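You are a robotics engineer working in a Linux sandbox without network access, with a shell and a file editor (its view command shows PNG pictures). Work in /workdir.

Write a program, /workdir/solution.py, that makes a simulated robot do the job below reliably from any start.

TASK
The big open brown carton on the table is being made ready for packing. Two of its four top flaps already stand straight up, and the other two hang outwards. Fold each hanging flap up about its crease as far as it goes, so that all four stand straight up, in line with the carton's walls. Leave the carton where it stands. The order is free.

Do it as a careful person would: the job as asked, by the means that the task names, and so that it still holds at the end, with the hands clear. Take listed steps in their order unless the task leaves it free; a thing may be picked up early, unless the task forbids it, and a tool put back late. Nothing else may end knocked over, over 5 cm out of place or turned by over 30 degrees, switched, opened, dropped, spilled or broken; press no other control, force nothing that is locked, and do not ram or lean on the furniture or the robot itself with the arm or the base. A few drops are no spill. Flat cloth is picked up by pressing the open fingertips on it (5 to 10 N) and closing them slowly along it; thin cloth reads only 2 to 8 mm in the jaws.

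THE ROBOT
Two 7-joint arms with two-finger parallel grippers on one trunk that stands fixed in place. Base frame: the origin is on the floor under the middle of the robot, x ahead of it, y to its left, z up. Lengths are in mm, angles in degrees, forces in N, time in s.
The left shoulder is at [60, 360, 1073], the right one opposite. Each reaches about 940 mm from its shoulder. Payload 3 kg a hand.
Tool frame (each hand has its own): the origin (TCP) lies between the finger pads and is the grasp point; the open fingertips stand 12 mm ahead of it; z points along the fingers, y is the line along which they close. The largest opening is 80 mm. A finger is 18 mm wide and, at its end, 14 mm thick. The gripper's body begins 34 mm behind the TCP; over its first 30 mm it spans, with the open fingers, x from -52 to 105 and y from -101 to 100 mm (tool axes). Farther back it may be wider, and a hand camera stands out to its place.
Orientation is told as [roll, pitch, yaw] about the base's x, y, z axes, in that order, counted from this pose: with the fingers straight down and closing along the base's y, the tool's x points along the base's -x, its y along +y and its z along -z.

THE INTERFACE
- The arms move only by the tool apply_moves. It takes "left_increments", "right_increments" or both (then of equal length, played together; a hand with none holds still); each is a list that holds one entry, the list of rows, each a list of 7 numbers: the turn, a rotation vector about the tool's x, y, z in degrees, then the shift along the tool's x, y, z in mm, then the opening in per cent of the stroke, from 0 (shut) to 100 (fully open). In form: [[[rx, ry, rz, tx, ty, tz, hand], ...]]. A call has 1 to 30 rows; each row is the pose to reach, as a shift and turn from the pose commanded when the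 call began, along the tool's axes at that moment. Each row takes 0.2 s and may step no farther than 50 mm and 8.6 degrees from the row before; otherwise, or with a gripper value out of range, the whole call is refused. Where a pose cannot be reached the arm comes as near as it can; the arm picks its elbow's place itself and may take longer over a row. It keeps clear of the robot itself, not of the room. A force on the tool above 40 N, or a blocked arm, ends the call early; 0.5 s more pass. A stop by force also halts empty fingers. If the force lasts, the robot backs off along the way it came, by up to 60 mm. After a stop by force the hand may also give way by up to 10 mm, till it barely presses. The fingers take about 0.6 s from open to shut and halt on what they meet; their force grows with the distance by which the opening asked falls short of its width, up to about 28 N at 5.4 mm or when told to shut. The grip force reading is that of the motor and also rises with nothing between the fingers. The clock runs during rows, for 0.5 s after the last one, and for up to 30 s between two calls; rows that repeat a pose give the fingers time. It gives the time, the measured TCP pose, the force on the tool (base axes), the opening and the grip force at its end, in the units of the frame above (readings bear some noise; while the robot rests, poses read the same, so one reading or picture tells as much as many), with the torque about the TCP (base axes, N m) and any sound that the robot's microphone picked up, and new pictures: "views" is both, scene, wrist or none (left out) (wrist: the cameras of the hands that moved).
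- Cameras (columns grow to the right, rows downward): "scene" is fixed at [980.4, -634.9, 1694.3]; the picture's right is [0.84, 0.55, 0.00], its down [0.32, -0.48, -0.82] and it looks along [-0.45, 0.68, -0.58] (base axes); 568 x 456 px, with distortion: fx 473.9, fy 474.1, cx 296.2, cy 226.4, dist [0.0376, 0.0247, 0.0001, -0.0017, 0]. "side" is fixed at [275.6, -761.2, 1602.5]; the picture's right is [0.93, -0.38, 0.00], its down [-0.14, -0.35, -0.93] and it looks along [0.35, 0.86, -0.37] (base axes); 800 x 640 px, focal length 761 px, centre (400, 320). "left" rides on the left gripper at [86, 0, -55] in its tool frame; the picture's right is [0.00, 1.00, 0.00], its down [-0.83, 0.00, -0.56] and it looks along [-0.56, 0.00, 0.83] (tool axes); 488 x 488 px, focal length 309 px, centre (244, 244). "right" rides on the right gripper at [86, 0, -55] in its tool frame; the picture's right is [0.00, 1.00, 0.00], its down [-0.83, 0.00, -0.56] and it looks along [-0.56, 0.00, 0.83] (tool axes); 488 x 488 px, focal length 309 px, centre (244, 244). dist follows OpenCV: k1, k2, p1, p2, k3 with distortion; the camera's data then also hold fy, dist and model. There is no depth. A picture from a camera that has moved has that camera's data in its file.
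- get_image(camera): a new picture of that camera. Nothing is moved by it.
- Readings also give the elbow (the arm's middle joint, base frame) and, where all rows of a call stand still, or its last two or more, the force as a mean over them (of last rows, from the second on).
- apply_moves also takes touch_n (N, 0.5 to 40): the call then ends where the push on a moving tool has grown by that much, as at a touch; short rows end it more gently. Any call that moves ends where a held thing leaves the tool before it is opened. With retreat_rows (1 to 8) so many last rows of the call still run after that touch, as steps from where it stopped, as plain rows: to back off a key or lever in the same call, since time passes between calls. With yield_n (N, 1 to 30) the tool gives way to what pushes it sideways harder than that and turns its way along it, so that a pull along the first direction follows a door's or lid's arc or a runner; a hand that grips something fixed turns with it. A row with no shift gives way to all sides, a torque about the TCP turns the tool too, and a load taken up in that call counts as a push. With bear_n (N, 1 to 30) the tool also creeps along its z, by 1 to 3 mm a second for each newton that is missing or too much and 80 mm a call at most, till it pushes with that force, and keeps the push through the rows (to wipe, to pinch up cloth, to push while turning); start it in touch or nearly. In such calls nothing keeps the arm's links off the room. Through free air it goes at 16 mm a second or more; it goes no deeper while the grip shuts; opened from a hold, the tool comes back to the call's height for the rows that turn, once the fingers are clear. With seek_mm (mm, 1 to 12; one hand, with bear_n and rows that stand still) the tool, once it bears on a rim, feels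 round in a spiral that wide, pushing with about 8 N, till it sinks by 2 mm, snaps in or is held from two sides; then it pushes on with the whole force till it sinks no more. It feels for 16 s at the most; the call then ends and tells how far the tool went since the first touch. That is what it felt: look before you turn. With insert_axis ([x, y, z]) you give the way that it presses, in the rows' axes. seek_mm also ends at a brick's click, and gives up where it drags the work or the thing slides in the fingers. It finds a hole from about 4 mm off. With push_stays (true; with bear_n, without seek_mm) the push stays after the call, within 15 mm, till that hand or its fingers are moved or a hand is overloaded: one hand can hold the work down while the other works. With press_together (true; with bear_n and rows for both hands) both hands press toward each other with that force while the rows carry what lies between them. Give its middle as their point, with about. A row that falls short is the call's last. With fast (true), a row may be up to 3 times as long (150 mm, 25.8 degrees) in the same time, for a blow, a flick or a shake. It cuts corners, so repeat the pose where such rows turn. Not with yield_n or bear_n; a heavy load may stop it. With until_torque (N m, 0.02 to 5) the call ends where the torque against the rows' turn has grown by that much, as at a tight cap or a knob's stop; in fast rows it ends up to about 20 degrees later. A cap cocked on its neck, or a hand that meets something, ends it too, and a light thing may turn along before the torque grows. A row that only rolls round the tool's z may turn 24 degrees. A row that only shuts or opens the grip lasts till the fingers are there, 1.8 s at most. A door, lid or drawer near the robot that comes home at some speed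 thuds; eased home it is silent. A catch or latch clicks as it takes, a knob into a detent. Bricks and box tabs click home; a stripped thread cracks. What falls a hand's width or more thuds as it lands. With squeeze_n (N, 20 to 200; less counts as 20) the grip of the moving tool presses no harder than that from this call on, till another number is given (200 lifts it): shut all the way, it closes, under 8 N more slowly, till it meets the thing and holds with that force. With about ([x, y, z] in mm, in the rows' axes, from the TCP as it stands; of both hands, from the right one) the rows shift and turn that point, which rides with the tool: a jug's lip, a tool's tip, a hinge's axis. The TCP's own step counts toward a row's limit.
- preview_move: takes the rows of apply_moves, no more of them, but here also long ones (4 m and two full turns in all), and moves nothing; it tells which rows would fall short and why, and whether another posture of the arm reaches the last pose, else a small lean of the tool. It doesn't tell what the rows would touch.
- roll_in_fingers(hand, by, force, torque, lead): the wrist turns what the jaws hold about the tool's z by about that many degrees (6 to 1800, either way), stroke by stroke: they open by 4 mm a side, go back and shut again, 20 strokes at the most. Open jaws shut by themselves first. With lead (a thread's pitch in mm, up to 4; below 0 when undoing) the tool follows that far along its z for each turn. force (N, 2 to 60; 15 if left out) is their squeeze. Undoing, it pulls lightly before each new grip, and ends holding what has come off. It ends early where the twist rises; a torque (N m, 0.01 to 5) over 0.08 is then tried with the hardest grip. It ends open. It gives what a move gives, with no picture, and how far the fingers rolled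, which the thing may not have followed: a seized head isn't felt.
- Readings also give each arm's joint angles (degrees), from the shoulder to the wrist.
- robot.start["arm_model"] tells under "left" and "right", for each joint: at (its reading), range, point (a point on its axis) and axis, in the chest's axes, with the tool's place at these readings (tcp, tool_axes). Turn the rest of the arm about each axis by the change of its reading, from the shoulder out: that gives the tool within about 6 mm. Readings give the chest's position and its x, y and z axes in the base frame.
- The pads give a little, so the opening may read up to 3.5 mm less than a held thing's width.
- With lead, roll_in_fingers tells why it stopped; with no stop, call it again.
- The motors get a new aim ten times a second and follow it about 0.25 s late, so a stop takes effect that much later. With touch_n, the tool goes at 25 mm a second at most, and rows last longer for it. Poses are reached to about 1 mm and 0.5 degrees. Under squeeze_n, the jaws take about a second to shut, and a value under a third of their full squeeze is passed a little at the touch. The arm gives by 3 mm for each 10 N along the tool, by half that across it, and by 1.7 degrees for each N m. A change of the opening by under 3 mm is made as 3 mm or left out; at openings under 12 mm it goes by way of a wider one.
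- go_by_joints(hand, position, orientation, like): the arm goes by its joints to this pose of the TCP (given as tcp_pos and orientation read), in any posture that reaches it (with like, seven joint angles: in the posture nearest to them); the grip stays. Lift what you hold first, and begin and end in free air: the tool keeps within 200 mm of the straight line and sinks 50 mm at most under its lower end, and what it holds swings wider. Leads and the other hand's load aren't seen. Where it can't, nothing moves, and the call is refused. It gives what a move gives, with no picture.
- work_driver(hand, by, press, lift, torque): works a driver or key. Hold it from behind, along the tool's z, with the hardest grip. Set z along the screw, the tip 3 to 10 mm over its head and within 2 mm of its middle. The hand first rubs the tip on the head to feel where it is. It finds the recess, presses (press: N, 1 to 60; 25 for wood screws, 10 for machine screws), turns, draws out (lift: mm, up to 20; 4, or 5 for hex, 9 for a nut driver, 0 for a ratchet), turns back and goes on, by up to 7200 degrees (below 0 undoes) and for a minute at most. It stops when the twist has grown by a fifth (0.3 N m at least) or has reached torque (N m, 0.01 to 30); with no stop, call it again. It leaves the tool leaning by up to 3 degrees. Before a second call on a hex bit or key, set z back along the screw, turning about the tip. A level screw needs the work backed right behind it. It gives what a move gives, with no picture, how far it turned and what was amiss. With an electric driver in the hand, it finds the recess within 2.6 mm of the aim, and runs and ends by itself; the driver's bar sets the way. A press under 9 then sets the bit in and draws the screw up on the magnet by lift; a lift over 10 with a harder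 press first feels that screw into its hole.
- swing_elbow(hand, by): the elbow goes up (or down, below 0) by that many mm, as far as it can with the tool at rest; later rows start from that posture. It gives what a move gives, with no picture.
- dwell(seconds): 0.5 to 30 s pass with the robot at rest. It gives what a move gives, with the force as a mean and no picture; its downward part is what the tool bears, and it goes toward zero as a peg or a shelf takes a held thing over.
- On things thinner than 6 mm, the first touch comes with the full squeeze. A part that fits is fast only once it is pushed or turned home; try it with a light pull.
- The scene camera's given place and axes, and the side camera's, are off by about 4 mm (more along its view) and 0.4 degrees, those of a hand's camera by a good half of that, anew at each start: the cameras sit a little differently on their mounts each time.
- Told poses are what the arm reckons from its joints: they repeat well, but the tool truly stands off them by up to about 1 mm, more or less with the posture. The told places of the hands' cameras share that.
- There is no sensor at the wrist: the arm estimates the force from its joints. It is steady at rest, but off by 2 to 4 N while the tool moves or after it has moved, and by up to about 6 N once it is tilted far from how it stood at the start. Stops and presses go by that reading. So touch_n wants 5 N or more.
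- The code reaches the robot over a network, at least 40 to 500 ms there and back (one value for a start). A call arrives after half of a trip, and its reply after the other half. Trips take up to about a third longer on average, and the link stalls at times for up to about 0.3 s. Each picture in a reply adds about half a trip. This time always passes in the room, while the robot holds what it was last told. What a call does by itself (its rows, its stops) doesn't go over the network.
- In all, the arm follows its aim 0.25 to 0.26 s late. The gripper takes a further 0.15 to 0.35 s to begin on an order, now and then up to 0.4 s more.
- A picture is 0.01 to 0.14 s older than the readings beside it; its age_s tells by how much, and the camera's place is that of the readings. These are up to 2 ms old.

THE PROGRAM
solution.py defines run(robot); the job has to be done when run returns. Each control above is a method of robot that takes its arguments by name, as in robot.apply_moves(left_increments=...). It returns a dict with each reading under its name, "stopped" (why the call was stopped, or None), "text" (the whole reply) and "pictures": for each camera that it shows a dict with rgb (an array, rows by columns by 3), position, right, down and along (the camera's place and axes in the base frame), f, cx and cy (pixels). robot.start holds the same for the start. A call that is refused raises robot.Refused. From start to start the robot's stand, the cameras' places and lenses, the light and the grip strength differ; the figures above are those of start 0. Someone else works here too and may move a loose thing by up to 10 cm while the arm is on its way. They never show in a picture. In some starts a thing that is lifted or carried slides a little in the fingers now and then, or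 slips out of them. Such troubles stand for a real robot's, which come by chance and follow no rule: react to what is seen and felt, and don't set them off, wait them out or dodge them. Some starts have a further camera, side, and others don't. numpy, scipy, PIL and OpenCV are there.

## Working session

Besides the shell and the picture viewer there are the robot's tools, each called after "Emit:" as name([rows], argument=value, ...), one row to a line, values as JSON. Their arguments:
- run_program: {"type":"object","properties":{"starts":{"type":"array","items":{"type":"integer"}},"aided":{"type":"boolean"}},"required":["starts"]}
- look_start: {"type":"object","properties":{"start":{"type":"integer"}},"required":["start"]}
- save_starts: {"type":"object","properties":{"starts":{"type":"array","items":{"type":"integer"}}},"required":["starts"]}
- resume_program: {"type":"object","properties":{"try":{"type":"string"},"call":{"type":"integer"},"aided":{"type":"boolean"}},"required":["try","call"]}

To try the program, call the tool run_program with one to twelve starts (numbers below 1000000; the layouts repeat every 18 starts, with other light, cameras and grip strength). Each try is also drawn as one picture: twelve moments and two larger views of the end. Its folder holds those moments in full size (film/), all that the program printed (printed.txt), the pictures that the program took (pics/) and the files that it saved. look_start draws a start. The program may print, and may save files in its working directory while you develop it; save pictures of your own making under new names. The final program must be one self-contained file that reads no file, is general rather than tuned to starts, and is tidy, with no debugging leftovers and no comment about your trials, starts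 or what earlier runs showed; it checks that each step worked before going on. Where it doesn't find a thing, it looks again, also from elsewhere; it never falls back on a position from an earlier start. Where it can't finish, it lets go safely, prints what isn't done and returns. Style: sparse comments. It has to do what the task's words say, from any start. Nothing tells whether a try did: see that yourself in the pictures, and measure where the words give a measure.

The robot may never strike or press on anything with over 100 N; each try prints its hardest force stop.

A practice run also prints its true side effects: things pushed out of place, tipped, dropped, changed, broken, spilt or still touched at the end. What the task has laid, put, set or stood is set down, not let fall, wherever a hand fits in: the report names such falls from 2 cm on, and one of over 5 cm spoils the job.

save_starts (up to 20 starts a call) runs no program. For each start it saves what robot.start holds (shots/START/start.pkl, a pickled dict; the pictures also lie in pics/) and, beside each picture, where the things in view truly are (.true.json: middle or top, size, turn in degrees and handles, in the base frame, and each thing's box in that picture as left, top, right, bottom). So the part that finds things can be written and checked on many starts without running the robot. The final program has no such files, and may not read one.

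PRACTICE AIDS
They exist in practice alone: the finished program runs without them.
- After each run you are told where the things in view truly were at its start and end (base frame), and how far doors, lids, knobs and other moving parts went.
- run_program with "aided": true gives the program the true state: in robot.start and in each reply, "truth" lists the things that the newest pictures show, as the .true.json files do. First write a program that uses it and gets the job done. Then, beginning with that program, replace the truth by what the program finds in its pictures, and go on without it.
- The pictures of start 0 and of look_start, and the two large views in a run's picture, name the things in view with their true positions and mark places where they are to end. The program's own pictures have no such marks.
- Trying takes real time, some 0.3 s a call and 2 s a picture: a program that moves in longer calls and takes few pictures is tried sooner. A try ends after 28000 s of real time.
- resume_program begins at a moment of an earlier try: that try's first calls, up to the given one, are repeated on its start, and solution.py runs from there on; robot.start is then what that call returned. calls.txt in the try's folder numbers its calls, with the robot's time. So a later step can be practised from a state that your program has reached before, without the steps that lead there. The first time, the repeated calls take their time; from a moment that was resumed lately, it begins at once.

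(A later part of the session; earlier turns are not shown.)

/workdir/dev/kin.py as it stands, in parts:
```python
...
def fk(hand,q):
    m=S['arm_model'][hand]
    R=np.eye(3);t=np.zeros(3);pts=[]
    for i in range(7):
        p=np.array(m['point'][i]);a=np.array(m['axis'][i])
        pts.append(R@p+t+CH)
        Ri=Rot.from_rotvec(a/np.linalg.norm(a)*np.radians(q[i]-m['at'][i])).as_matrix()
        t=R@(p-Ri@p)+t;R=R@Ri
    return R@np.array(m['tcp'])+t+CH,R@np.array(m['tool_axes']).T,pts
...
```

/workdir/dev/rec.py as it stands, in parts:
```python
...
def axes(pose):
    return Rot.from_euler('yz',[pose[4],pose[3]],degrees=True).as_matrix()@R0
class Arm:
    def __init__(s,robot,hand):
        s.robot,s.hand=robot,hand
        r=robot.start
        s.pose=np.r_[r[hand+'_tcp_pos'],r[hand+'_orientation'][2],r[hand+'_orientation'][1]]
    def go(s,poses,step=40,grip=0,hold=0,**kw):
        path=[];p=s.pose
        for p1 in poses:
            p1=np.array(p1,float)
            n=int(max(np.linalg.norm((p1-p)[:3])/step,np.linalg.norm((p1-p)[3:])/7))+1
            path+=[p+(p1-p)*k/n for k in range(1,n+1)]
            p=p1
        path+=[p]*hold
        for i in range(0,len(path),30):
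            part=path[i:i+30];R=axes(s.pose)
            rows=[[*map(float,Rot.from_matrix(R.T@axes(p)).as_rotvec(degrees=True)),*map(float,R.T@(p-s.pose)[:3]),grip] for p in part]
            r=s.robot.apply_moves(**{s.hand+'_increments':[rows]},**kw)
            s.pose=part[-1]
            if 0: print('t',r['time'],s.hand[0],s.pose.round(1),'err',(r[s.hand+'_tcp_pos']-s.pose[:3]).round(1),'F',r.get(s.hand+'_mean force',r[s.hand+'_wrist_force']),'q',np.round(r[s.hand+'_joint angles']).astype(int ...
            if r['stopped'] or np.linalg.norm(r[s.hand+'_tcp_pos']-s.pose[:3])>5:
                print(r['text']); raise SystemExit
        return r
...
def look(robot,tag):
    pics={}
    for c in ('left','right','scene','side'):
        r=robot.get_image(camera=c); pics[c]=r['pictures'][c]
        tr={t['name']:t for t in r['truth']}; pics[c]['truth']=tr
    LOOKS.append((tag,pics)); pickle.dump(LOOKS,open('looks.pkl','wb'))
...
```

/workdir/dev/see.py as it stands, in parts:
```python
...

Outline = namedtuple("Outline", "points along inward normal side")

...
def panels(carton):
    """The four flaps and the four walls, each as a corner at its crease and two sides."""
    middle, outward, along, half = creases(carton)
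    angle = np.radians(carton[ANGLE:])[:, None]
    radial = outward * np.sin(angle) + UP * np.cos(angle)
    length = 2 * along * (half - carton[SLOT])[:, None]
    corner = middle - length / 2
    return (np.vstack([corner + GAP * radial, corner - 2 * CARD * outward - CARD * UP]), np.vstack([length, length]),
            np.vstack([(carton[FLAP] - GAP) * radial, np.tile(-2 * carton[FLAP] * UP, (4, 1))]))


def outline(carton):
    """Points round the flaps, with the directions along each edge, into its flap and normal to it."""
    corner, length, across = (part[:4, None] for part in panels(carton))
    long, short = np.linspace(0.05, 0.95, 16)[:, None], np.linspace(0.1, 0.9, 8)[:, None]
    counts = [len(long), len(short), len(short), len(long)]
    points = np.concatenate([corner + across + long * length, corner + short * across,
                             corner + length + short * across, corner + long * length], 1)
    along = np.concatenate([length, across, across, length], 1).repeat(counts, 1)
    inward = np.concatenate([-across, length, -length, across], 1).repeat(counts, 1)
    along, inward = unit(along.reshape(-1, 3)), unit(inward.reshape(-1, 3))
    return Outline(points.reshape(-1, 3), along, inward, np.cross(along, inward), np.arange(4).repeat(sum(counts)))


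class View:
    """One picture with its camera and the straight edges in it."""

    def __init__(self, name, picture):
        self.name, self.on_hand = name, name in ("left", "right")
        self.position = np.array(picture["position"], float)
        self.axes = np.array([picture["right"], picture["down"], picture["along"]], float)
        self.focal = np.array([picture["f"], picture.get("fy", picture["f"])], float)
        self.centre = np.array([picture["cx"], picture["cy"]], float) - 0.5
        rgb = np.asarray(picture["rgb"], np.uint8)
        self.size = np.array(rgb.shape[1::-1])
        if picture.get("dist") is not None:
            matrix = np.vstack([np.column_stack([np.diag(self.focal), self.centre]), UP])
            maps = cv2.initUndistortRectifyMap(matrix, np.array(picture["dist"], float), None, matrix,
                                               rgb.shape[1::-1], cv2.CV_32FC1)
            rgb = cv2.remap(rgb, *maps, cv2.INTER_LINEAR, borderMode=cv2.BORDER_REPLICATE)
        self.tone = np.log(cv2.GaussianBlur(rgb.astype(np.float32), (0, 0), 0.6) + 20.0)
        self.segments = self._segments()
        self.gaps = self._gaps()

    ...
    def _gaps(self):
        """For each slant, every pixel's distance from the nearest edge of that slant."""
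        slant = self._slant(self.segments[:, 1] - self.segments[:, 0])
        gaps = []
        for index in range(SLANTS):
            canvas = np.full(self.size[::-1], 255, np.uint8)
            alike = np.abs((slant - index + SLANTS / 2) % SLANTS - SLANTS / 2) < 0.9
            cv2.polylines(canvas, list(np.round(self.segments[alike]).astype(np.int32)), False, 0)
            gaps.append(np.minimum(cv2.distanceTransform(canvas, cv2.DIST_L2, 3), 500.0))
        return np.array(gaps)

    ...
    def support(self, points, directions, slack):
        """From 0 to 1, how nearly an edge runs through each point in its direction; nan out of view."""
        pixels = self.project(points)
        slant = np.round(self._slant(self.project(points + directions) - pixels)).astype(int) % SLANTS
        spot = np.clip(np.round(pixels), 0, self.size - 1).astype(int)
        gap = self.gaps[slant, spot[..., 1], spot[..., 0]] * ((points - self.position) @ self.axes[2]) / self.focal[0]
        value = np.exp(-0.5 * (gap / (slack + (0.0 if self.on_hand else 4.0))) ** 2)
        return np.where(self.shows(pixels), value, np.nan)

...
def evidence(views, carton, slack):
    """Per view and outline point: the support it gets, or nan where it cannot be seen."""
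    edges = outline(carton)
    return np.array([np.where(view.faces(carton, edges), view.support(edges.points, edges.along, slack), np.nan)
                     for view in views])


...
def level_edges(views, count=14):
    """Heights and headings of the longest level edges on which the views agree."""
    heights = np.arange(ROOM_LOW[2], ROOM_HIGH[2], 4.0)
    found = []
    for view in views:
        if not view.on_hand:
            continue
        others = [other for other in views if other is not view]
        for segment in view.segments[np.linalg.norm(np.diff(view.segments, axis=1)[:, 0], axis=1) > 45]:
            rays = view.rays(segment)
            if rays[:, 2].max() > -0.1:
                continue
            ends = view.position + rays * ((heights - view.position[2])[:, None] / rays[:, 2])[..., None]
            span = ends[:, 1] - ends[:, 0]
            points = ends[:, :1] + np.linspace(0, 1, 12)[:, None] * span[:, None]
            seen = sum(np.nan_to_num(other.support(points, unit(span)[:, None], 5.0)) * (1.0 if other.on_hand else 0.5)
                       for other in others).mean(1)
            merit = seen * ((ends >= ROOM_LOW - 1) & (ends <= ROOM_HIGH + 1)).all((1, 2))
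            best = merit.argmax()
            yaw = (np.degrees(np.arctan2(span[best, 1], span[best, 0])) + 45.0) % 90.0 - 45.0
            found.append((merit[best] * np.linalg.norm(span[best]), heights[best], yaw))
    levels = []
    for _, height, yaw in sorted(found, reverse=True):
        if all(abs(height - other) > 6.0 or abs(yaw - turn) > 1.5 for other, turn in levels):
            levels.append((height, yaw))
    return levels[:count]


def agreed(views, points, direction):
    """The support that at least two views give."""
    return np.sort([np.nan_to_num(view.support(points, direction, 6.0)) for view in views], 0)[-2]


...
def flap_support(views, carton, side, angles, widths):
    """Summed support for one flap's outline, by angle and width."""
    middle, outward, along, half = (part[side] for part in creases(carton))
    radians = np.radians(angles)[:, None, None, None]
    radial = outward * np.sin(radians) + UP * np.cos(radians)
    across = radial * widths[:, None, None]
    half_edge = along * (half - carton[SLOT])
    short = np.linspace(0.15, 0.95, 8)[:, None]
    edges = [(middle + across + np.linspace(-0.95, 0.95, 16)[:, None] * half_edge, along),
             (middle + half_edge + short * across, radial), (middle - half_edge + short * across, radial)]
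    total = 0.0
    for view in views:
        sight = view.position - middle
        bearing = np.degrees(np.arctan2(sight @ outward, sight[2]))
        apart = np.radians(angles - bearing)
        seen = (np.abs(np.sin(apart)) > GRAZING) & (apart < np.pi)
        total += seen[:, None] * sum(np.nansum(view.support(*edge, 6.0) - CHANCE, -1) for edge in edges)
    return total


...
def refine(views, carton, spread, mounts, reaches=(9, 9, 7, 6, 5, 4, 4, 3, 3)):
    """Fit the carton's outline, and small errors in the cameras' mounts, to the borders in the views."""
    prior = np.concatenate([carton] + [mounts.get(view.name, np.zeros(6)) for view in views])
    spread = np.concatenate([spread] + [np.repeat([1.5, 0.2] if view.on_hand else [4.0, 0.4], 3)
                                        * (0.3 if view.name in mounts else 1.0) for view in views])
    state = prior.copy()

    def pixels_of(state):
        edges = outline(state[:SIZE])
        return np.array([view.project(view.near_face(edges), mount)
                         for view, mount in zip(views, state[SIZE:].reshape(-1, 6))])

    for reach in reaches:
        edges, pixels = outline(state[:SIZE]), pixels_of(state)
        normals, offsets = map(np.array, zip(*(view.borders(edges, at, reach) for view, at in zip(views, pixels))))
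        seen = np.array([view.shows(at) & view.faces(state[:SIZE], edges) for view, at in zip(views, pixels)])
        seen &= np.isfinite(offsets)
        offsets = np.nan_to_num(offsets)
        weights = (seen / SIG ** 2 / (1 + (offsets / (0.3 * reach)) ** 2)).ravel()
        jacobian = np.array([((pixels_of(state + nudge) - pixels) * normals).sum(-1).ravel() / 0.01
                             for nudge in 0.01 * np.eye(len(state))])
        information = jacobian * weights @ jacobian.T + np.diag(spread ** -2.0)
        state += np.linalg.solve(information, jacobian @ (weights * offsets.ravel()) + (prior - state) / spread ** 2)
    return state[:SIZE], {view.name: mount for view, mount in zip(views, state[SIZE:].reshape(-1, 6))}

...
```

```bash
cd /workdir; cat > solution.py <<'E'
"""Stand the hanging flaps of an open carton upright.

The carton is found by fitting a rim with four flaps to the straight edges in several pictures. Shut
fingertips then lift each hanging flap along its arc and ease it on until its stop is felt.
Lengths are in mm, angles in degrees, forces in N.
"""
import itertools
from collections import namedtuple

import cv2
import numpy as np
from scipy.ndimage import maximum_filter1d
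from scipy.spatial.transform import Rotation

UP = np.array([0.0, 0.0, 1.0])

# A carton is one vector: the rectangle of its creases, its flaps' width and end slots, and their angles from upright.
X, Y, YAW, RIM, HALF_X, HALF_Y, FLAP, SLOT = range(8)
ANGLE, SIZE = 8, 12
NEAR, RIGHT, FAR, LEFT = range(4)
SIDE_NAMES = ("near", "right", "far", "left")
CARD = 3.0  # thickness of the board
CREASE_GAP = 2.0

ROOM_LOW, ROOM_HIGH = np.array([200.0, -700.0, 750.0]), np.array([1500.0, 700.0, 1400.0])
SLANTS = 18  # classes of edge direction in a picture
CHANCE = 0.3  # support that any line gets in a cluttered picture
GRAZING = 0.12  # sine of the angle under which a flap counts as seen edge-on

# Position, yaw and pitch of the left and the right hand for looking over the table.
LOOKOUTS = (
    {"left": ([380, 330, 1530], -20, -18), "right": ([450, -330, 1480], 45, -18)},
    {"left": ([420, 480, 1490], -45, -18), "right": ([340, -120, 1540], 15, -20)},
    {"left": ([320, 150, 1550], -10, -22), "right": ([360, -430, 1510], 25, -22)},
)
FINGER_AHEAD, FINGER_HALF_WIDTH, WRIST_BEHIND = 12.0, 9.0, 207.0
EASY_REACH = 740.0  # from shoulder to wrist
OVERLAP = 24.0  # how far past a flap's free edge the fingertips go
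NEARLY_UP, UPRIGHT, HANGING = 10.0, 2.5, 6.0

Outline = namedtuple("Outline", "points along inward normal side")
Pose = namedtuple("Pose", "position turn")


class Trouble(Exception):
    """A step did not work out."""


def heading(degrees):
    radians = np.radians(degrees)
    return np.stack([np.cos(radians), np.sin(radians), np.zeros_like(radians)], -1)


def unit(vectors):
    return vectors / np.maximum(np.linalg.norm(vectors, axis=-1, keepdims=True), 1e-9)


def creases(carton):
    """Middle, outward direction, lengthwise direction and half length of the four flaps' creases."""
    outward = heading(carton[YAW] + 180.0 + 90.0 * np.arange(4))
    middle = carton[[X, Y, RIM]] + outward * carton[[HALF_X, HALF_Y] * 2, None]
    return middle, outward, np.roll(outward, -1, 0), carton[[HALF_Y, HALF_X] * 2] - carton[SLOT]


def crease(carton, side):
    return [part[side] for part in creases(carton)]


def panels(carton):
    """The four flaps and the four walls, each as a corner at its crease and two sides."""
    middle, outward, along, half = creases(carton)
    angle = np.radians(carton[ANGLE:])[:, None]
    radial = outward * np.sin(angle) + UP * np.cos(angle)
    length = 2 * along * half[:, None]
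    corner = middle - length / 2
    return (np.vstack([corner + CREASE_GAP * radial, corner - CARD * (2 * outward + UP)]),
            np.vstack([length, length]),
            np.vstack([(carton[FLAP] - CREASE_GAP) * radial, np.tile(-2 * carton[FLAP] * UP, (4, 1))]))


def outline(carton):
    """Points round the flaps, with the directions along each edge, into its flap and normal to it."""
    corner, length, across = (part[:4, None] for part in panels(carton))
    long, short = np.linspace(0.05, 0.95, 16)[:, None], np.linspace(0.1, 0.9, 8)[:, None]
    counts = [len(long), len(short), len(short), len(long)]
    points = np.concatenate([corner + across + long * length, corner + short * across,
                             corner + length + short * across, corner + long * length], 1)
    along = np.concatenate([length, across, across, length], 1).repeat(counts, 1)
    inward = np.concatenate([-across, length, -length, across], 1).repeat(counts, 1)
    along, inward = unit(along.reshape(-1, 3)), unit(inward.reshape(-1, 3))
    return Outline(points.reshape(-1, 3), along, inward, np.cross(along, inward), np.arange(4).repeat(sum(counts)))


class View:
    """One picture with its camera and the straight edges in it."""

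    def __init__(self, name, picture):
        self.name, self.on_hand = name, name in ("left", "right")
        self.position = np.array(picture["position"], float)
        self.axes = np.array([picture["right"], picture["down"], picture["along"]], float)
        self.focal = np.array([picture["f"], picture.get("fy", picture["f"])], float)
        self.centre = np.array([picture["cx"], picture["cy"]], float) - 0.5
        rgb = np.asarray(picture["rgb"], np.uint8)
        self.size = np.array(rgb.shape[1::-1])
        if picture.get("dist") is not None:
            matrix = np.vstack([np.column_stack([np.diag(self.focal), self.centre]), [0.0, 0.0, 1.0]])
            maps = cv2.initUndistortRectifyMap(matrix, np.array(picture["dist"], float), None, matrix,
                                               rgb.shape[1::-1], cv2.CV_32FC1)
            rgb = cv2.remap(rgb, *maps, cv2.INTER_LINEAR, borderMode=cv2.BORDER_REPLICATE)
        self.tone = np.log1p(cv2.GaussianBlur(rgb.astype(np.float32), (0, 0), 0.6) / 20.0)
        self.segments = self._segments()
        self.gaps = self._gaps()

    def _segments(self):
        redness = cv2.GaussianBlur(self.tone[..., 0] - self.tone[..., 1], (0, 0), 1.0)
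        found = [np.zeros((0, 1, 4))]
        for layer in (self.tone.mean(2) * 97.0, 80.0 + redness * 300.0):
            lines = cv2.createLineSegmentDetector(quant=1.0).detect(np.clip(layer, 0, 255).astype(np.uint8))[0]
            if lines is not None:
                found.append(lines)
        segments = np.concatenate(found).reshape(-1, 2, 2)
        return segments[np.linalg.norm(segments[:, 1] - segments[:, 0], axis=1) > 14]

    def _gaps(self):
        """For each slant, every pixel's distance from the nearest edge of that slant."""
        slant = self._slant(self.segments[:, 1] - self.segments[:, 0])
        gaps = []
        for index in range(SLANTS):
            canvas = np.full(self.size[::-1], 255, np.uint8)
            alike = np.abs((slant - index + SLANTS / 2) % SLANTS - SLANTS / 2) < 0.9
            cv2.polylines(canvas, list(np.round(self.segments[alike]).astype(np.int32)), False, 0)
            gaps.append(np.minimum(cv2.distanceTransform(canvas, cv2.DIST_L2, 3), 500.0))
        return np.array(gaps)

    @staticmethod
    def _slant(steps):
        return np.arctan2(steps[..., 1], steps[..., 0]) / np.pi * SLANTS

    def project(self, points, mount=None):
        local = (points - self.position) @ self.axes.T
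        if mount is not None:
            local = (local - mount[:3]) @ Rotation.from_rotvec(mount[3:], degrees=True).as_matrix()
        return self.centre + self.focal * local[..., :2] / np.maximum(local[..., 2:], 1.0)

    def rays(self, pixels):
        return (pixels - self.centre) / self.focal @ self.axes[:2] + self.axes[2]

    def shows(self, pixels):
        """Which pixels lie in the picture and off the open fingers."""
        inside = ((pixels > 3) & (pixels < self.size - 4)).all(-1)
        if self.on_hand:
            slope = (pixels - self.centre) / self.focal
            inside &= (slope[..., 1] < 0.25) | (np.abs(slope[..., 0]) < 0.32)
        return inside

    def faces(self, carton, edges):
        """Which outline points are neither covered by the carton nor seen edge-on."""
        corner, length, across = panels(carton)
        sight = self.position - edges.points
        normal = unit(np.cross(length, across))
        ahead = (corner * normal).sum(1) - edges.points @ normal.T
        closing = sight @ normal.T
        share = ahead / np.where(np.abs(closing) < 1e-6, 1e-6, closing)
        covered = (share > 0) & (share < 1) & (np.abs(ahead) > 1.0)
        for side in (length, across):
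            part = (edges.points @ side.T + share * (sight @ side.T) - (corner * side).sum(1)) / (side * side).sum(1)
            covered &= (part > 0) & (part < 1)
        return ~covered.any(1) & (np.abs((unit(sight) * edges.normal).sum(1)) > GRAZING)

    def near_face(self, edges):
        """The outline's points on the face of the board that this camera sees."""
        facing = np.sign(((self.position - edges.points) * edges.normal).sum(1))
        return edges.points + CARD / 2 * facing[:, None] * edges.normal

    def support(self, points, directions, slack):
        """From 0 to 1, how nearly an edge runs through each point in its direction; nan out of view."""
        pixels = self.project(points)
        slant = np.round(self._slant(self.project(points + directions) - pixels)).astype(int) % SLANTS
        spot = np.clip(np.round(pixels), 0, self.size - 1).astype(int)
        depth = (points - self.position) @ self.axes[2]
        gap = self.gaps[slant, spot[..., 1], spot[..., 0]] * depth / self.focal[0]
        value = np.exp(-0.5 * (gap / (slack + (0.0 if self.on_hand else 4.0))) ** 2)
        return np.where(self.shows(pixels), value, np.nan)

    def borders(self, edges, pixels, reach):
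        """Each point's outward direction in the picture, and how far that way its plain flap ends."""
        origin = self.project(edges.points)
        tangents = unit(self.project(edges.points + edges.along) - origin)
        normals = tangents[:, ::-1] * [1, -1]
        normals *= np.sign(((origin - self.project(edges.points + edges.inward)) * normals).sum(1))[:, None]
        steps = np.arange(-reach - 1.0, reach + 1.1, 0.5)
        line = pixels[:, None] + steps[:, None] * normals[:, None]
        profile = np.mean([cv2.remap(self.tone, (line + shift * tangents[:, None]).astype(np.float32), None,
                                     cv2.INTER_LINEAR, borderMode=cv2.BORDER_REPLICATE)
                           for shift in np.linspace(-5.0, 5.0, 9)], 0)
        slope = np.linalg.norm(profile[:, 2:] - profile[:, :-2], axis=-1)
        before, peak, after = slope[:, :-2], slope[:, 1:-1], slope[:, 2:]
        offset = steps[2:-2] + 0.25 * (after - before) / np.maximum(2 * peak - before - after, 1e-6)
        found = (peak > np.maximum(before, after)) & (peak > 0.035 + 0.05 * slope.max(1, keepdims=True))
        first = np.arange(len(pixels)), found.argmax(1)
        return normals, np.where(found[first], offset[first], np.nan)


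def evidence(views, carton):
    """Per view and outline point: the support it gets, or nan where it cannot be seen."""
    edges = outline(carton)
    return np.array([np.where(view.faces(carton, edges), view.support(edges.points, edges.along, 5.0), np.nan)
                     for view in views])


def score(views, carton):
    return np.nansum(evidence(views, carton) - CHANCE)


def convincing(support, points, level):
    """Whether enough points are in view, with enough support on average."""
    seen = support[np.isfinite(support)]
    return len(seen) >= points and seen.mean() >= level


def level_edges(views, count=14):
    """Heights and headings of the longest level edges on which the views agree."""
    heights = np.arange(ROOM_LOW[2], ROOM_HIGH[2], 4.0)
    found = []
    for view in (view for view in views if view.on_hand):
        others = [other for other in views if other is not view]
        for segment in view.segments:
            rays = view.rays(segment)
            if np.linalg.norm(segment[1] - segment[0]) < 45 or rays[:, 2].max() > -0.1:
                continue
            ends = view.position + rays * ((heights - view.position[2])[:, None] / rays[:, 2])[..., None]
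            span = ends[:, 1] - ends[:, 0]
            points = ends[:, :1] + np.linspace(0, 1, 12)[:, None] * span[:, None]
            seen = sum(np.nan_to_num(other.support(points, unit(span)[:, None], 5.0)) * (1.0 if other.on_hand else 0.5)
                       for other in others).mean(1)
            merit = seen * ((ends >= ROOM_LOW - 1) & (ends <= ROOM_HIGH + 1)).all((1, 2))
            best = merit.argmax()
            yaw = (np.degrees(np.arctan2(span[best, 1], span[best, 0])) + 45.0) % 90.0 - 45.0
            found.append((merit[best] * np.linalg.norm(span[best]), heights[best], yaw))
    levels = []
    for _, height, yaw in sorted(found, reverse=True):
        if all(abs(height - other) > 6.0 or abs(yaw - turn) > 1.5 for other, turn in levels):
            levels.append((height, yaw))
    return levels[:count]


def agreed(views, points, direction):
    """The support that at least two views give."""
    return np.sort([np.nan_to_num(view.support(points, direction, 6.0)) for view in views], 0)[-2]


def rims(views, height, yaw, count=3, cell=5.0):
    """The best supported rectangles at this height and heading, each with its merit."""
    ticks = np.arange(-650.0, 651.0, cell)
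    ahead, aside = heading(yaw), heading(yaw + 90.0)
    origin = np.r_[(ROOM_LOW + ROOM_HIGH)[:2] / 2, height]
    grid = origin + ticks[:, None, None] * ahead + ticks[None, :, None] * aside
    sums, pairs = [], []
    for lines in (agreed(views, grid, aside), agreed(views, grid, ahead).T):
        total = (lines ** 2).sum(1)
        peaks = np.flatnonzero(total == maximum_filter1d(total, 5))
        peaks = np.sort(peaks[np.argsort(-total[peaks])[:8]])
        pairs.append([(i, j) for i, j in itertools.combinations(peaks, 2) if (j - i) * cell > 200.0])
        sums.append(np.cumsum(lines - CHANCE, 1))
    found = []
    for (i, j), (m, n) in itertools.product(*pairs):
        merit = (sums[0][[i, j], n] - sums[0][[i, j], m]).sum() + (sums[1][[m, n], j] - sums[1][[m, n], i]).sum()
        x, y, _ = (grid[i, m] + grid[j, n]) / 2
        found.append((merit, (x, y, yaw, height, (j - i) * cell / 2, (n - m) * cell / 2)))
    return sorted(found, reverse=True)[:count]


def flap_support(views, carton, side, angles, widths):
    """Summed support for one flap's outline, by angle and width."""
    middle, outward, along, half = crease(carton, side)
    radians = np.radians(angles)[:, None, None, None]
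    radial = outward * np.sin(radians) + UP * np.cos(radians)
    across = radial * widths[:, None, None]
    short = np.linspace(0.15, 0.95, 8)[:, None]
    edges = [(middle + across + np.linspace(-0.95, 0.95, 16)[:, None] * half * along, along),
             (middle + half * along + short * across, radial), (middle - half * along + short * across, radial)]
    total = 0.0
    for view in views:
        sight = view.position - middle
        apart = np.radians(angles) - np.arctan2(sight @ outward, sight[2])
        seen = (np.abs(np.sin(apart)) > GRAZING) & (apart < np.pi)
        total += seen[:, None] * sum(np.nansum(view.support(*edge, 6.0) - CHANCE, -1) for edge in edges)
    return total


def with_flaps(views, rim):
    """The carton whose flaps best suit this rim."""
    carton = np.r_[rim, np.zeros(SIZE - len(rim))]
    carton[SLOT] = 3 * CARD
    angles, widths = np.arange(0.0, 166.0, 2.5), np.arange(80.0, 321.0, 6.0)
    support = np.array([flap_support(views, carton, side, angles, widths) for side in range(4)])
    width = support.max(1).sum(0).argmax()
    carton[FLAP], carton[ANGLE:] = widths[width], angles[support[:, :, width].argmax(1)]
    return carton


def best_angles(views, carton, sides, margin):
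    """The carton with these flaps at the angles that are better supported by at least the margin."""
    for side in sides:
        options = np.tile(carton, (86, 1))
        options[:, ANGLE + side] = np.linspace(0.0, 170.0, len(options))
        scores = np.array([score(views, option) for option in options])
        if scores.max() > score(views, carton) + margin:
            carton = options[scores.argmax()]
    return carton


def best_place(views, carton):
    """The carton at the best supported place and heading in the neighbourhood."""
    ticks = np.arange(-150.0, 151.0, 10.0)
    shifts = np.array([(x, y, 0.0) for x in ticks for y in ticks])
    found = []
    for turn in np.arange(-30.0, 31.0, 3.0):
        option = carton.copy()
        option[YAW] += turn
        edges = outline(option)
        merit = 0.0
        for view in views:
            seen = np.flatnonzero(view.faces(option, edges))[::2]
            merit += np.nansum(view.support(edges.points[seen] + shifts[:, None], edges.along[seen], 7.0) - CHANCE, 1)
        option[[X, Y]] += shifts[merit.argmax(), :2]
        found.append((merit.max(), option))
    return max(found, key=lambda pair: pair[0])[1]


def refine(views, carton, spread, mounts):
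    """Fit the carton's outline, and small errors in the cameras' mounts, to the borders in the views."""
    prior = np.concatenate([carton] + [mounts.get(view.name, np.zeros(6)) for view in views])
    spread = np.concatenate([spread] + [np.repeat([1.5, 0.2] if view.on_hand else [4.0, 0.4], 3)
                                        * (0.3 if view.name in mounts else 1.0) for view in views])

    def pixels_of(state):
        edges = outline(state[:SIZE])
        return np.array([view.project(view.near_face(edges), mount)
                         for view, mount in zip(views, state[SIZE:].reshape(-1, 6))])

    state = prior.copy()
    for reach in (9, 9, 7, 6, 5, 4, 4, 3, 3):
        edges, pixels = outline(state[:SIZE]), pixels_of(state)
        normals, offsets = map(np.array, zip(*(view.borders(edges, at, reach) for view, at in zip(views, pixels))))
        seen = np.array([view.shows(at) & view.faces(state[:SIZE], edges) for view, at in zip(views, pixels)])
        seen &= np.isfinite(offsets)
        offsets = np.nan_to_num(offsets).ravel()
        weights = 0.45 * seen.ravel() / (1 + (offsets / (0.3 * reach)) ** 2)
        jacobian = np.array([((pixels_of(state + nudge) - pixels) * normals).sum(-1).ravel() / 0.01
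                             for nudge in 0.01 * np.eye(len(state))])
        information = jacobian * weights @ jacobian.T + np.diag(spread ** -2.0)
        state += np.linalg.solve(information, jacobian @ (weights * offsets) + (prior - state) / spread ** 2)
    return state[:SIZE], {view.name: mount for view, mount in zip(views, state[SIZE:].reshape(-1, 6))}


def find_carton(views):
    """The carton and the cameras' mount errors from a search of the whole work space, or None."""
    found = sorted((rim for level in level_edges(views) for rim in rims(views, *level)), reverse=True)
    if not found:
        return None
    carton = max((with_flaps(views, rim) for _, rim in found[:6]), key=lambda option: score(views, option))
    spread = np.array([30.0, 30.0, 5.0] + [30.0] * 4 + [10.0] * 5)
    carton = best_angles(views, refine(views, carton, spread, {})[0], range(4), 0.0)
    return refine(views, carton, spread, {})


def track_carton(views, carton, mounts, sides):
    """A known carton's present place, and the present angles of these flaps."""
    spread = np.array([30.0, 30.0, 5.0] + [0.1] * 5 + [10.0 if side in sides else 0.5 for side in range(4)])
    fits = [refine(views, best_angles(views, guess, sides, 4.0), spread, mounts)[0]
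            for guess in (carton, best_place(views, carton))]
    return max(fits, key=lambda fit: score(views, fit))


def tool_turn(yaw, pitch, roll=0.0):
    fingers_down = Rotation.from_euler("y", 180.0, degrees=True)
    return Rotation.from_euler("xyz", [roll, pitch, yaw], degrees=True) * fingers_down


class Hand:
    """One arm, with the pose that it was last told to hold."""

    def __init__(self, robot, name):
        self.robot, self.name = robot, name
        start = robot.start
        self.shoulder = start["chest position"] + np.dot(start["arm_model"][name]["point"][0], start["chest axes"])
        self.pose = self.measured(start)

    def measured(self, reading):
        roll, pitch, yaw = reading[self.name + "_orientation"]
        return Pose(np.array(reading[self.name + "_tcp_pos"], float), tool_turn(yaw, pitch, roll))

    def move(self, poses, opening=0.0, step=40.0, rest=0):
        """Go through the poses in straight lines and check the arrival."""
        path = [self.pose]
        for pose in poses:
            last = path[-1]
            shift, turn = pose.position - last.position, (last.turn.inv() * pose.turn).as_rotvec()
            count = int(max(np.linalg.norm(shift) / step, np.degrees(np.linalg.norm(turn)) / 7.0)) + 1
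            path += [Pose(last.position + share * shift, last.turn * Rotation.from_rotvec(share * turn))
                     for share in np.arange(1, count + 1) / count]
        path += path[-1:] * rest
        for first in range(1, len(path), 30):
            part, back = path[first:first + 30], self.pose.turn.inv()
            rows = [np.r_[(back * pose.turn).as_rotvec(degrees=True), back.apply(pose.position - self.pose.position),
                          opening].tolist() for pose in part]
            reading = self.robot.apply_moves(**{self.name + "_increments": [rows]})
            self.pose, reached = part[-1], self.measured(reading)
            if (reading["stopped"] or np.linalg.norm(reached.position - self.pose.position) > 8.0
                    or np.degrees((reached.turn.inv() * self.pose.turn).magnitude()) > 3.0):
                self.pose = reached
                raise Trouble(f"the {self.name} hand did not arrive ({reading['stopped'] or 'out of reach'})")
        return reading


class Fold:
    """The poses with which one hand raises one flap of the carton as it now stands."""

    def __init__(self, carton, side, hand):
        self.carton, self.side, self.hand = carton, side, hand
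        middle, self.outward, along, half = crease(carton, side)
        towards_hand = np.sign((hand.shoulder - middle) @ along) * along
        for offset in np.linspace(0.0, half - 35.0, 20):
            self.pivot = middle + offset * towards_hand
            top = self.touching(0.0)
            if np.linalg.norm(top.position - top.turn.apply([0, 0, WRIST_BEHIND]) - hand.shoulder) < EASY_REACH:
                break

    def touching(self, angle, below=0.0):
        """The fingers lie under the flap's edge while it is low, and push on its face once it is steep."""
        dip = np.interp(angle, [0.0, 75.0, 125.0, 170.0], [22.0, 15.0, 12.0, -20.0])
        radial, ahead = (self.outward * np.sin(turn) + UP * np.cos(turn) for turn in np.radians([angle, -90.0 - dip]))
        normal, above = (self.outward * np.cos(turn) - UP * np.sin(turn) for turn in np.radians([angle, -90.0 - dip]))
        tip = self.pivot + self.carton[FLAP] * radial + CARD / 2 * normal
        tip += OVERLAP * (ahead if angle > 90.0 - dip else -radial)
        yaw = self.carton[YAW] + 90.0 * self.side
        # At the near flap the hand works with its camera on top, which keeps the wrist off its limits.
        turn = tool_turn(yaw + 180.0, 90.0 - dip) if self.side == NEAR else tool_turn(yaw, dip - 90.0)
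        return Pose(tip - FINGER_AHEAD * ahead - (FINGER_HALF_WIDTH + below) * above, turn)

    def entry(self):
        return self.touching(self.first_angle(), below=18.0)

    def first_angle(self):
        return max(self.carton[ANGLE + self.side], NEARLY_UP + 4.0)

    def arc(self):
        return [self.touching(angle) for angle in np.r_[np.arange(self.first_angle(), NEARLY_UP, -5.0), NEARLY_UP]]

    def outside(self, pose):
        """The pose drawn back beyond the flap's swing."""
        short = self.carton[FLAP] + 45.0 - (pose.position - self.pivot) @ self.outward
        return Pose(pose.position + short * self.outward, pose.turn)

    def raised(self, pose):
        return Pose(np.r_[pose.position[:2], max(pose.position[2], self.carton[RIM] + 70.0)], pose.turn)

    def lookout(self):
        """Above the carton's near corner on this hand's side, facing its middle."""
        sign = 1.0 if self.hand.name == "left" else -1.0
        offset = (-(self.carton[HALF_X] + 145.0) * heading(self.carton[YAW]) + (self.carton[FLAP] + 145.0) * UP
                  + sign * (self.carton[HALF_Y] + 190.0) * heading(self.carton[YAW] + 90.0))
        yaw = np.degrees(np.arctan2(-offset[1], -offset[0]))
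        return Pose(self.carton[[X, Y, RIM]] + offset, tool_turn(yaw, -18.0))


class Job:
    def __init__(self, robot):
        self.robot = robot
        self.hands = {name: Hand(robot, name) for name in ("left", "right")}
        self.fixed_cameras = [name for name in robot.start["pictures"] if name not in self.hands]
        self.carton, self.mounts = None, {}

    def look(self, hands, sides=()):
        """Update the carton, and the angles of these flaps, if new pictures show them clearly."""
        names = [*hands, *self.fixed_cameras]
        views = [View(name, self.robot.get_image(camera=name)["pictures"][name]) for name in names]
        if self.carton is None:
            fit = find_carton(views)
        else:
            fit = track_carton(views, self.carton, self.mounts, sides), self.mounts
        if fit is None:
            return False
        support, flaps = evidence(views, fit[0]), outline(fit[0]).side
        print('DBG', list(hands), sides, np.round(fit[0], 1).tolist(), np.round(np.nanmean(support, 1), 2), [(int(np.isfinite(support[:, flaps == s]).sum()), round(float(np.nanmean(support[:, flaps == s])), 2)) for s in range(4)])
        if not (convincing(support[:len(hands)], 40 * len(hands), 0.5)
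                and all(convincing(support[:, flaps == side], 16, 0.35) for side in sides)):
            return False
        self.carton, self.mounts = fit
        return True

    def survey(self, sides=()):
        for lookouts in LOOKOUTS:
            for name, (position, yaw, pitch) in lookouts.items():
                self.hands[name].move([Pose(np.array(position, float), tool_turn(yaw, pitch))], opening=100.0)
            if self.look(self.hands, sides):
                return
        raise Trouble("the carton was not seen clearly")

    def watch(self, fold, sides=()):
        """Look with the idle hand; tell how far the fold's crease has moved since it was planned."""
        if not self.look([name for name in self.hands if name != fold.hand.name], sides):
            raise Trouble("the carton was lost from sight")
        return np.linalg.norm(Fold(self.carton, fold.side, fold.hand).pivot - fold.pivot)

    def approach(self, side, hand):
        """Bring the shut fingers in front of the flap, following the carton if it is moved."""
        for _ in range(4):
            fold = Fold(self.carton, side, hand)
            ready = fold.outside(fold.entry())
            hand.move([fold.raised(ready)])
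            if self.watch(fold) > 15.0:
                continue
            hand.move([ready], step=30.0)
            if self.watch(fold) <= 15.0:
                return
            self.draw_back(side, hand)
        raise Trouble("the carton does not keep still")

    def draw_back(self, side, hand):
        fold = Fold(self.carton, side, hand)
        clear = fold.outside(hand.pose)
        hand.move([clear, fold.raised(clear)], step=30.0)

    def lift(self, side, hand):
        fold = Fold(self.carton, side, hand)
        hand.move([fold.entry(), *fold.arc()], step=20.0)
        self.carton[ANGLE + side] = min(self.carton[ANGLE + side], NEARLY_UP)
        if self.watch(fold, [side]) > 15.0:
            raise Trouble("the carton shifted")
        if self.carton[ANGLE + side] > NEARLY_UP + 5.0:
            raise Trouble("the flap did not follow the fingers")

    def ease_home(self, side, hand):
        """Push on in small steps till the stop resists: a few newtons more would slide an empty carton."""
        fold = Fold(self.carton, side, hand)
        home = fold.touching(0.0)
        loads = []
        for short in np.arange(12.0, -9.1, -1.5):
            reading = hand.move([Pose(home.position + short * fold.outward, home.turn)], step=8.0, rest=3)
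            force = np.array(reading.get(hand.name + "_mean force", reading[hand.name + "_wrist_force"]))
            lag = hand.measured(reading).position - hand.pose.position
            loads.append((force + 1.5 * lag) @ fold.outward)
            if len(loads) > 2 and loads[-1] > np.median(loads[:-1]) + 3.2:
                break
        print('DBG loads', short, np.round(loads, 1).tolist())
        self.carton[ANGLE + side] = 0.0

    def raise_flap(self, side):
        """One attempt at a flap; it ends with the hand clear and the flap's angle measured anew."""
        on_left = side == LEFT or (side == NEAR and crease(self.carton, NEAR)[0][1] < 0.0)
        hand = self.hands["left" if on_left else "right"]
        hand.move([Fold(self.carton, side, hand).lookout()], opening=100.0)
        try:
            self.approach(side, hand)
            self.lift(side, hand)
            self.ease_home(side, hand)
        except (Trouble, self.robot.Refused) as trouble:
            print(f"{SIDE_NAMES[side]} flap: {trouble}")
        self.draw_back(side, hand)
        hand.move([Fold(self.carton, side, hand).lookout()], opening=100.0)
        if not self.look(self.hands, [side]):
            self.survey([side])


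def run(robot):
    job = Job(robot)
    undone = None
    try:
        job.survey()
        undone = [side for side in (RIGHT, LEFT, NEAR, FAR) if job.carton[ANGLE + side] > HANGING]
        for side in [side for side in undone if side != FAR]:
            for _ in range(3):
                job.raise_flap(side)
                if job.carton[ANGLE + side] < UPRIGHT:
                    undone.remove(side)
                    break
    except (Trouble, robot.Refused) as trouble:
        print(f"Stopped: {trouble}")
    if undone is None:
        print("Not done: no flap was folded up.")
    elif undone:
        print("Not done: not seen upright:", ", ".join(SIDE_NAMES[side] + " flap" for side in undone))
    else:
        print("All four flaps stand upright.")
E
python3 - <<'E'
import sys,pickle,numpy as np
sys.path.insert(0,'/workdir')
import solution as S
class R: start=pickle.load(open('/workdir/shots/0/start.pkl','rb'))
h=S.Hand(R,'right');print(h.shoulder,h.pose.turn.as_matrix().round(2))
c=np.array([850,100,0,1131,257,237,192,12,125.3,125.3,0,0.])
for side in (1,0):
    f=S.Fold(c,side,h);print(f.pivot,f.lookout().position)
    for p in (f.outside(f.entry()),f.entry(),f.touching(70),f.touching(8),f.touching(0)): print(p.position.round(1),p.turn.apply([0,0,1]).round(2),p.turn.apply([1,0,0]).round(2))
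E
```

```text
[  60.2 -360.2 1072.9] [[-1.  0.  0.]
 [-0.  1. -0.]
 [-0. -0. -1.]]
[ 728.42105263 -137.         1131.        ] [ 448. -327. 1468.]
[ 728.4 -374.   989.9] [ 0.    0.98 -0.2 ] [-0.   -0.2  -0.98]
[ 728.4 -286.6  989.9] [ 0.    0.98 -0.2 ] [-0.   -0.2  -0.98]
[ 728.4 -309.3 1181.6] [ 0.    0.96 -0.27] [-0.   -0.27 -0.96]
[ 728.4 -176.3 1293.1] [ 0.    0.93 -0.36] [ 0.   -0.36 -0.93]
[ 728.4 -153.  1295.2] [ 0.    0.93 -0.37] [-0.   -0.37 -0.93]
[ 593.  100. 1131.] [ 448. -327. 1468.]
[356.  100.  989.9] [ 0.98 -0.   -0.2 ] [ 0.2  -0.    0.98]
[443.4 100.  989.9] [ 0.98 -0.   -0.2 ] [ 0.2  -0.    0.98]
[ 420.7  100.  1181.6] [ 0.96 -0.   -0.27] [ 0.27 -0.    0.96]
[ 553.7  100.  1293.1] [ 0.93 -0.   -0.36] [ 0.36 -0.    0.93]
[ 577.   100.  1295.2] [ 0.93 -0.   -0.37] [ 0.37 -0.    0.93]
```

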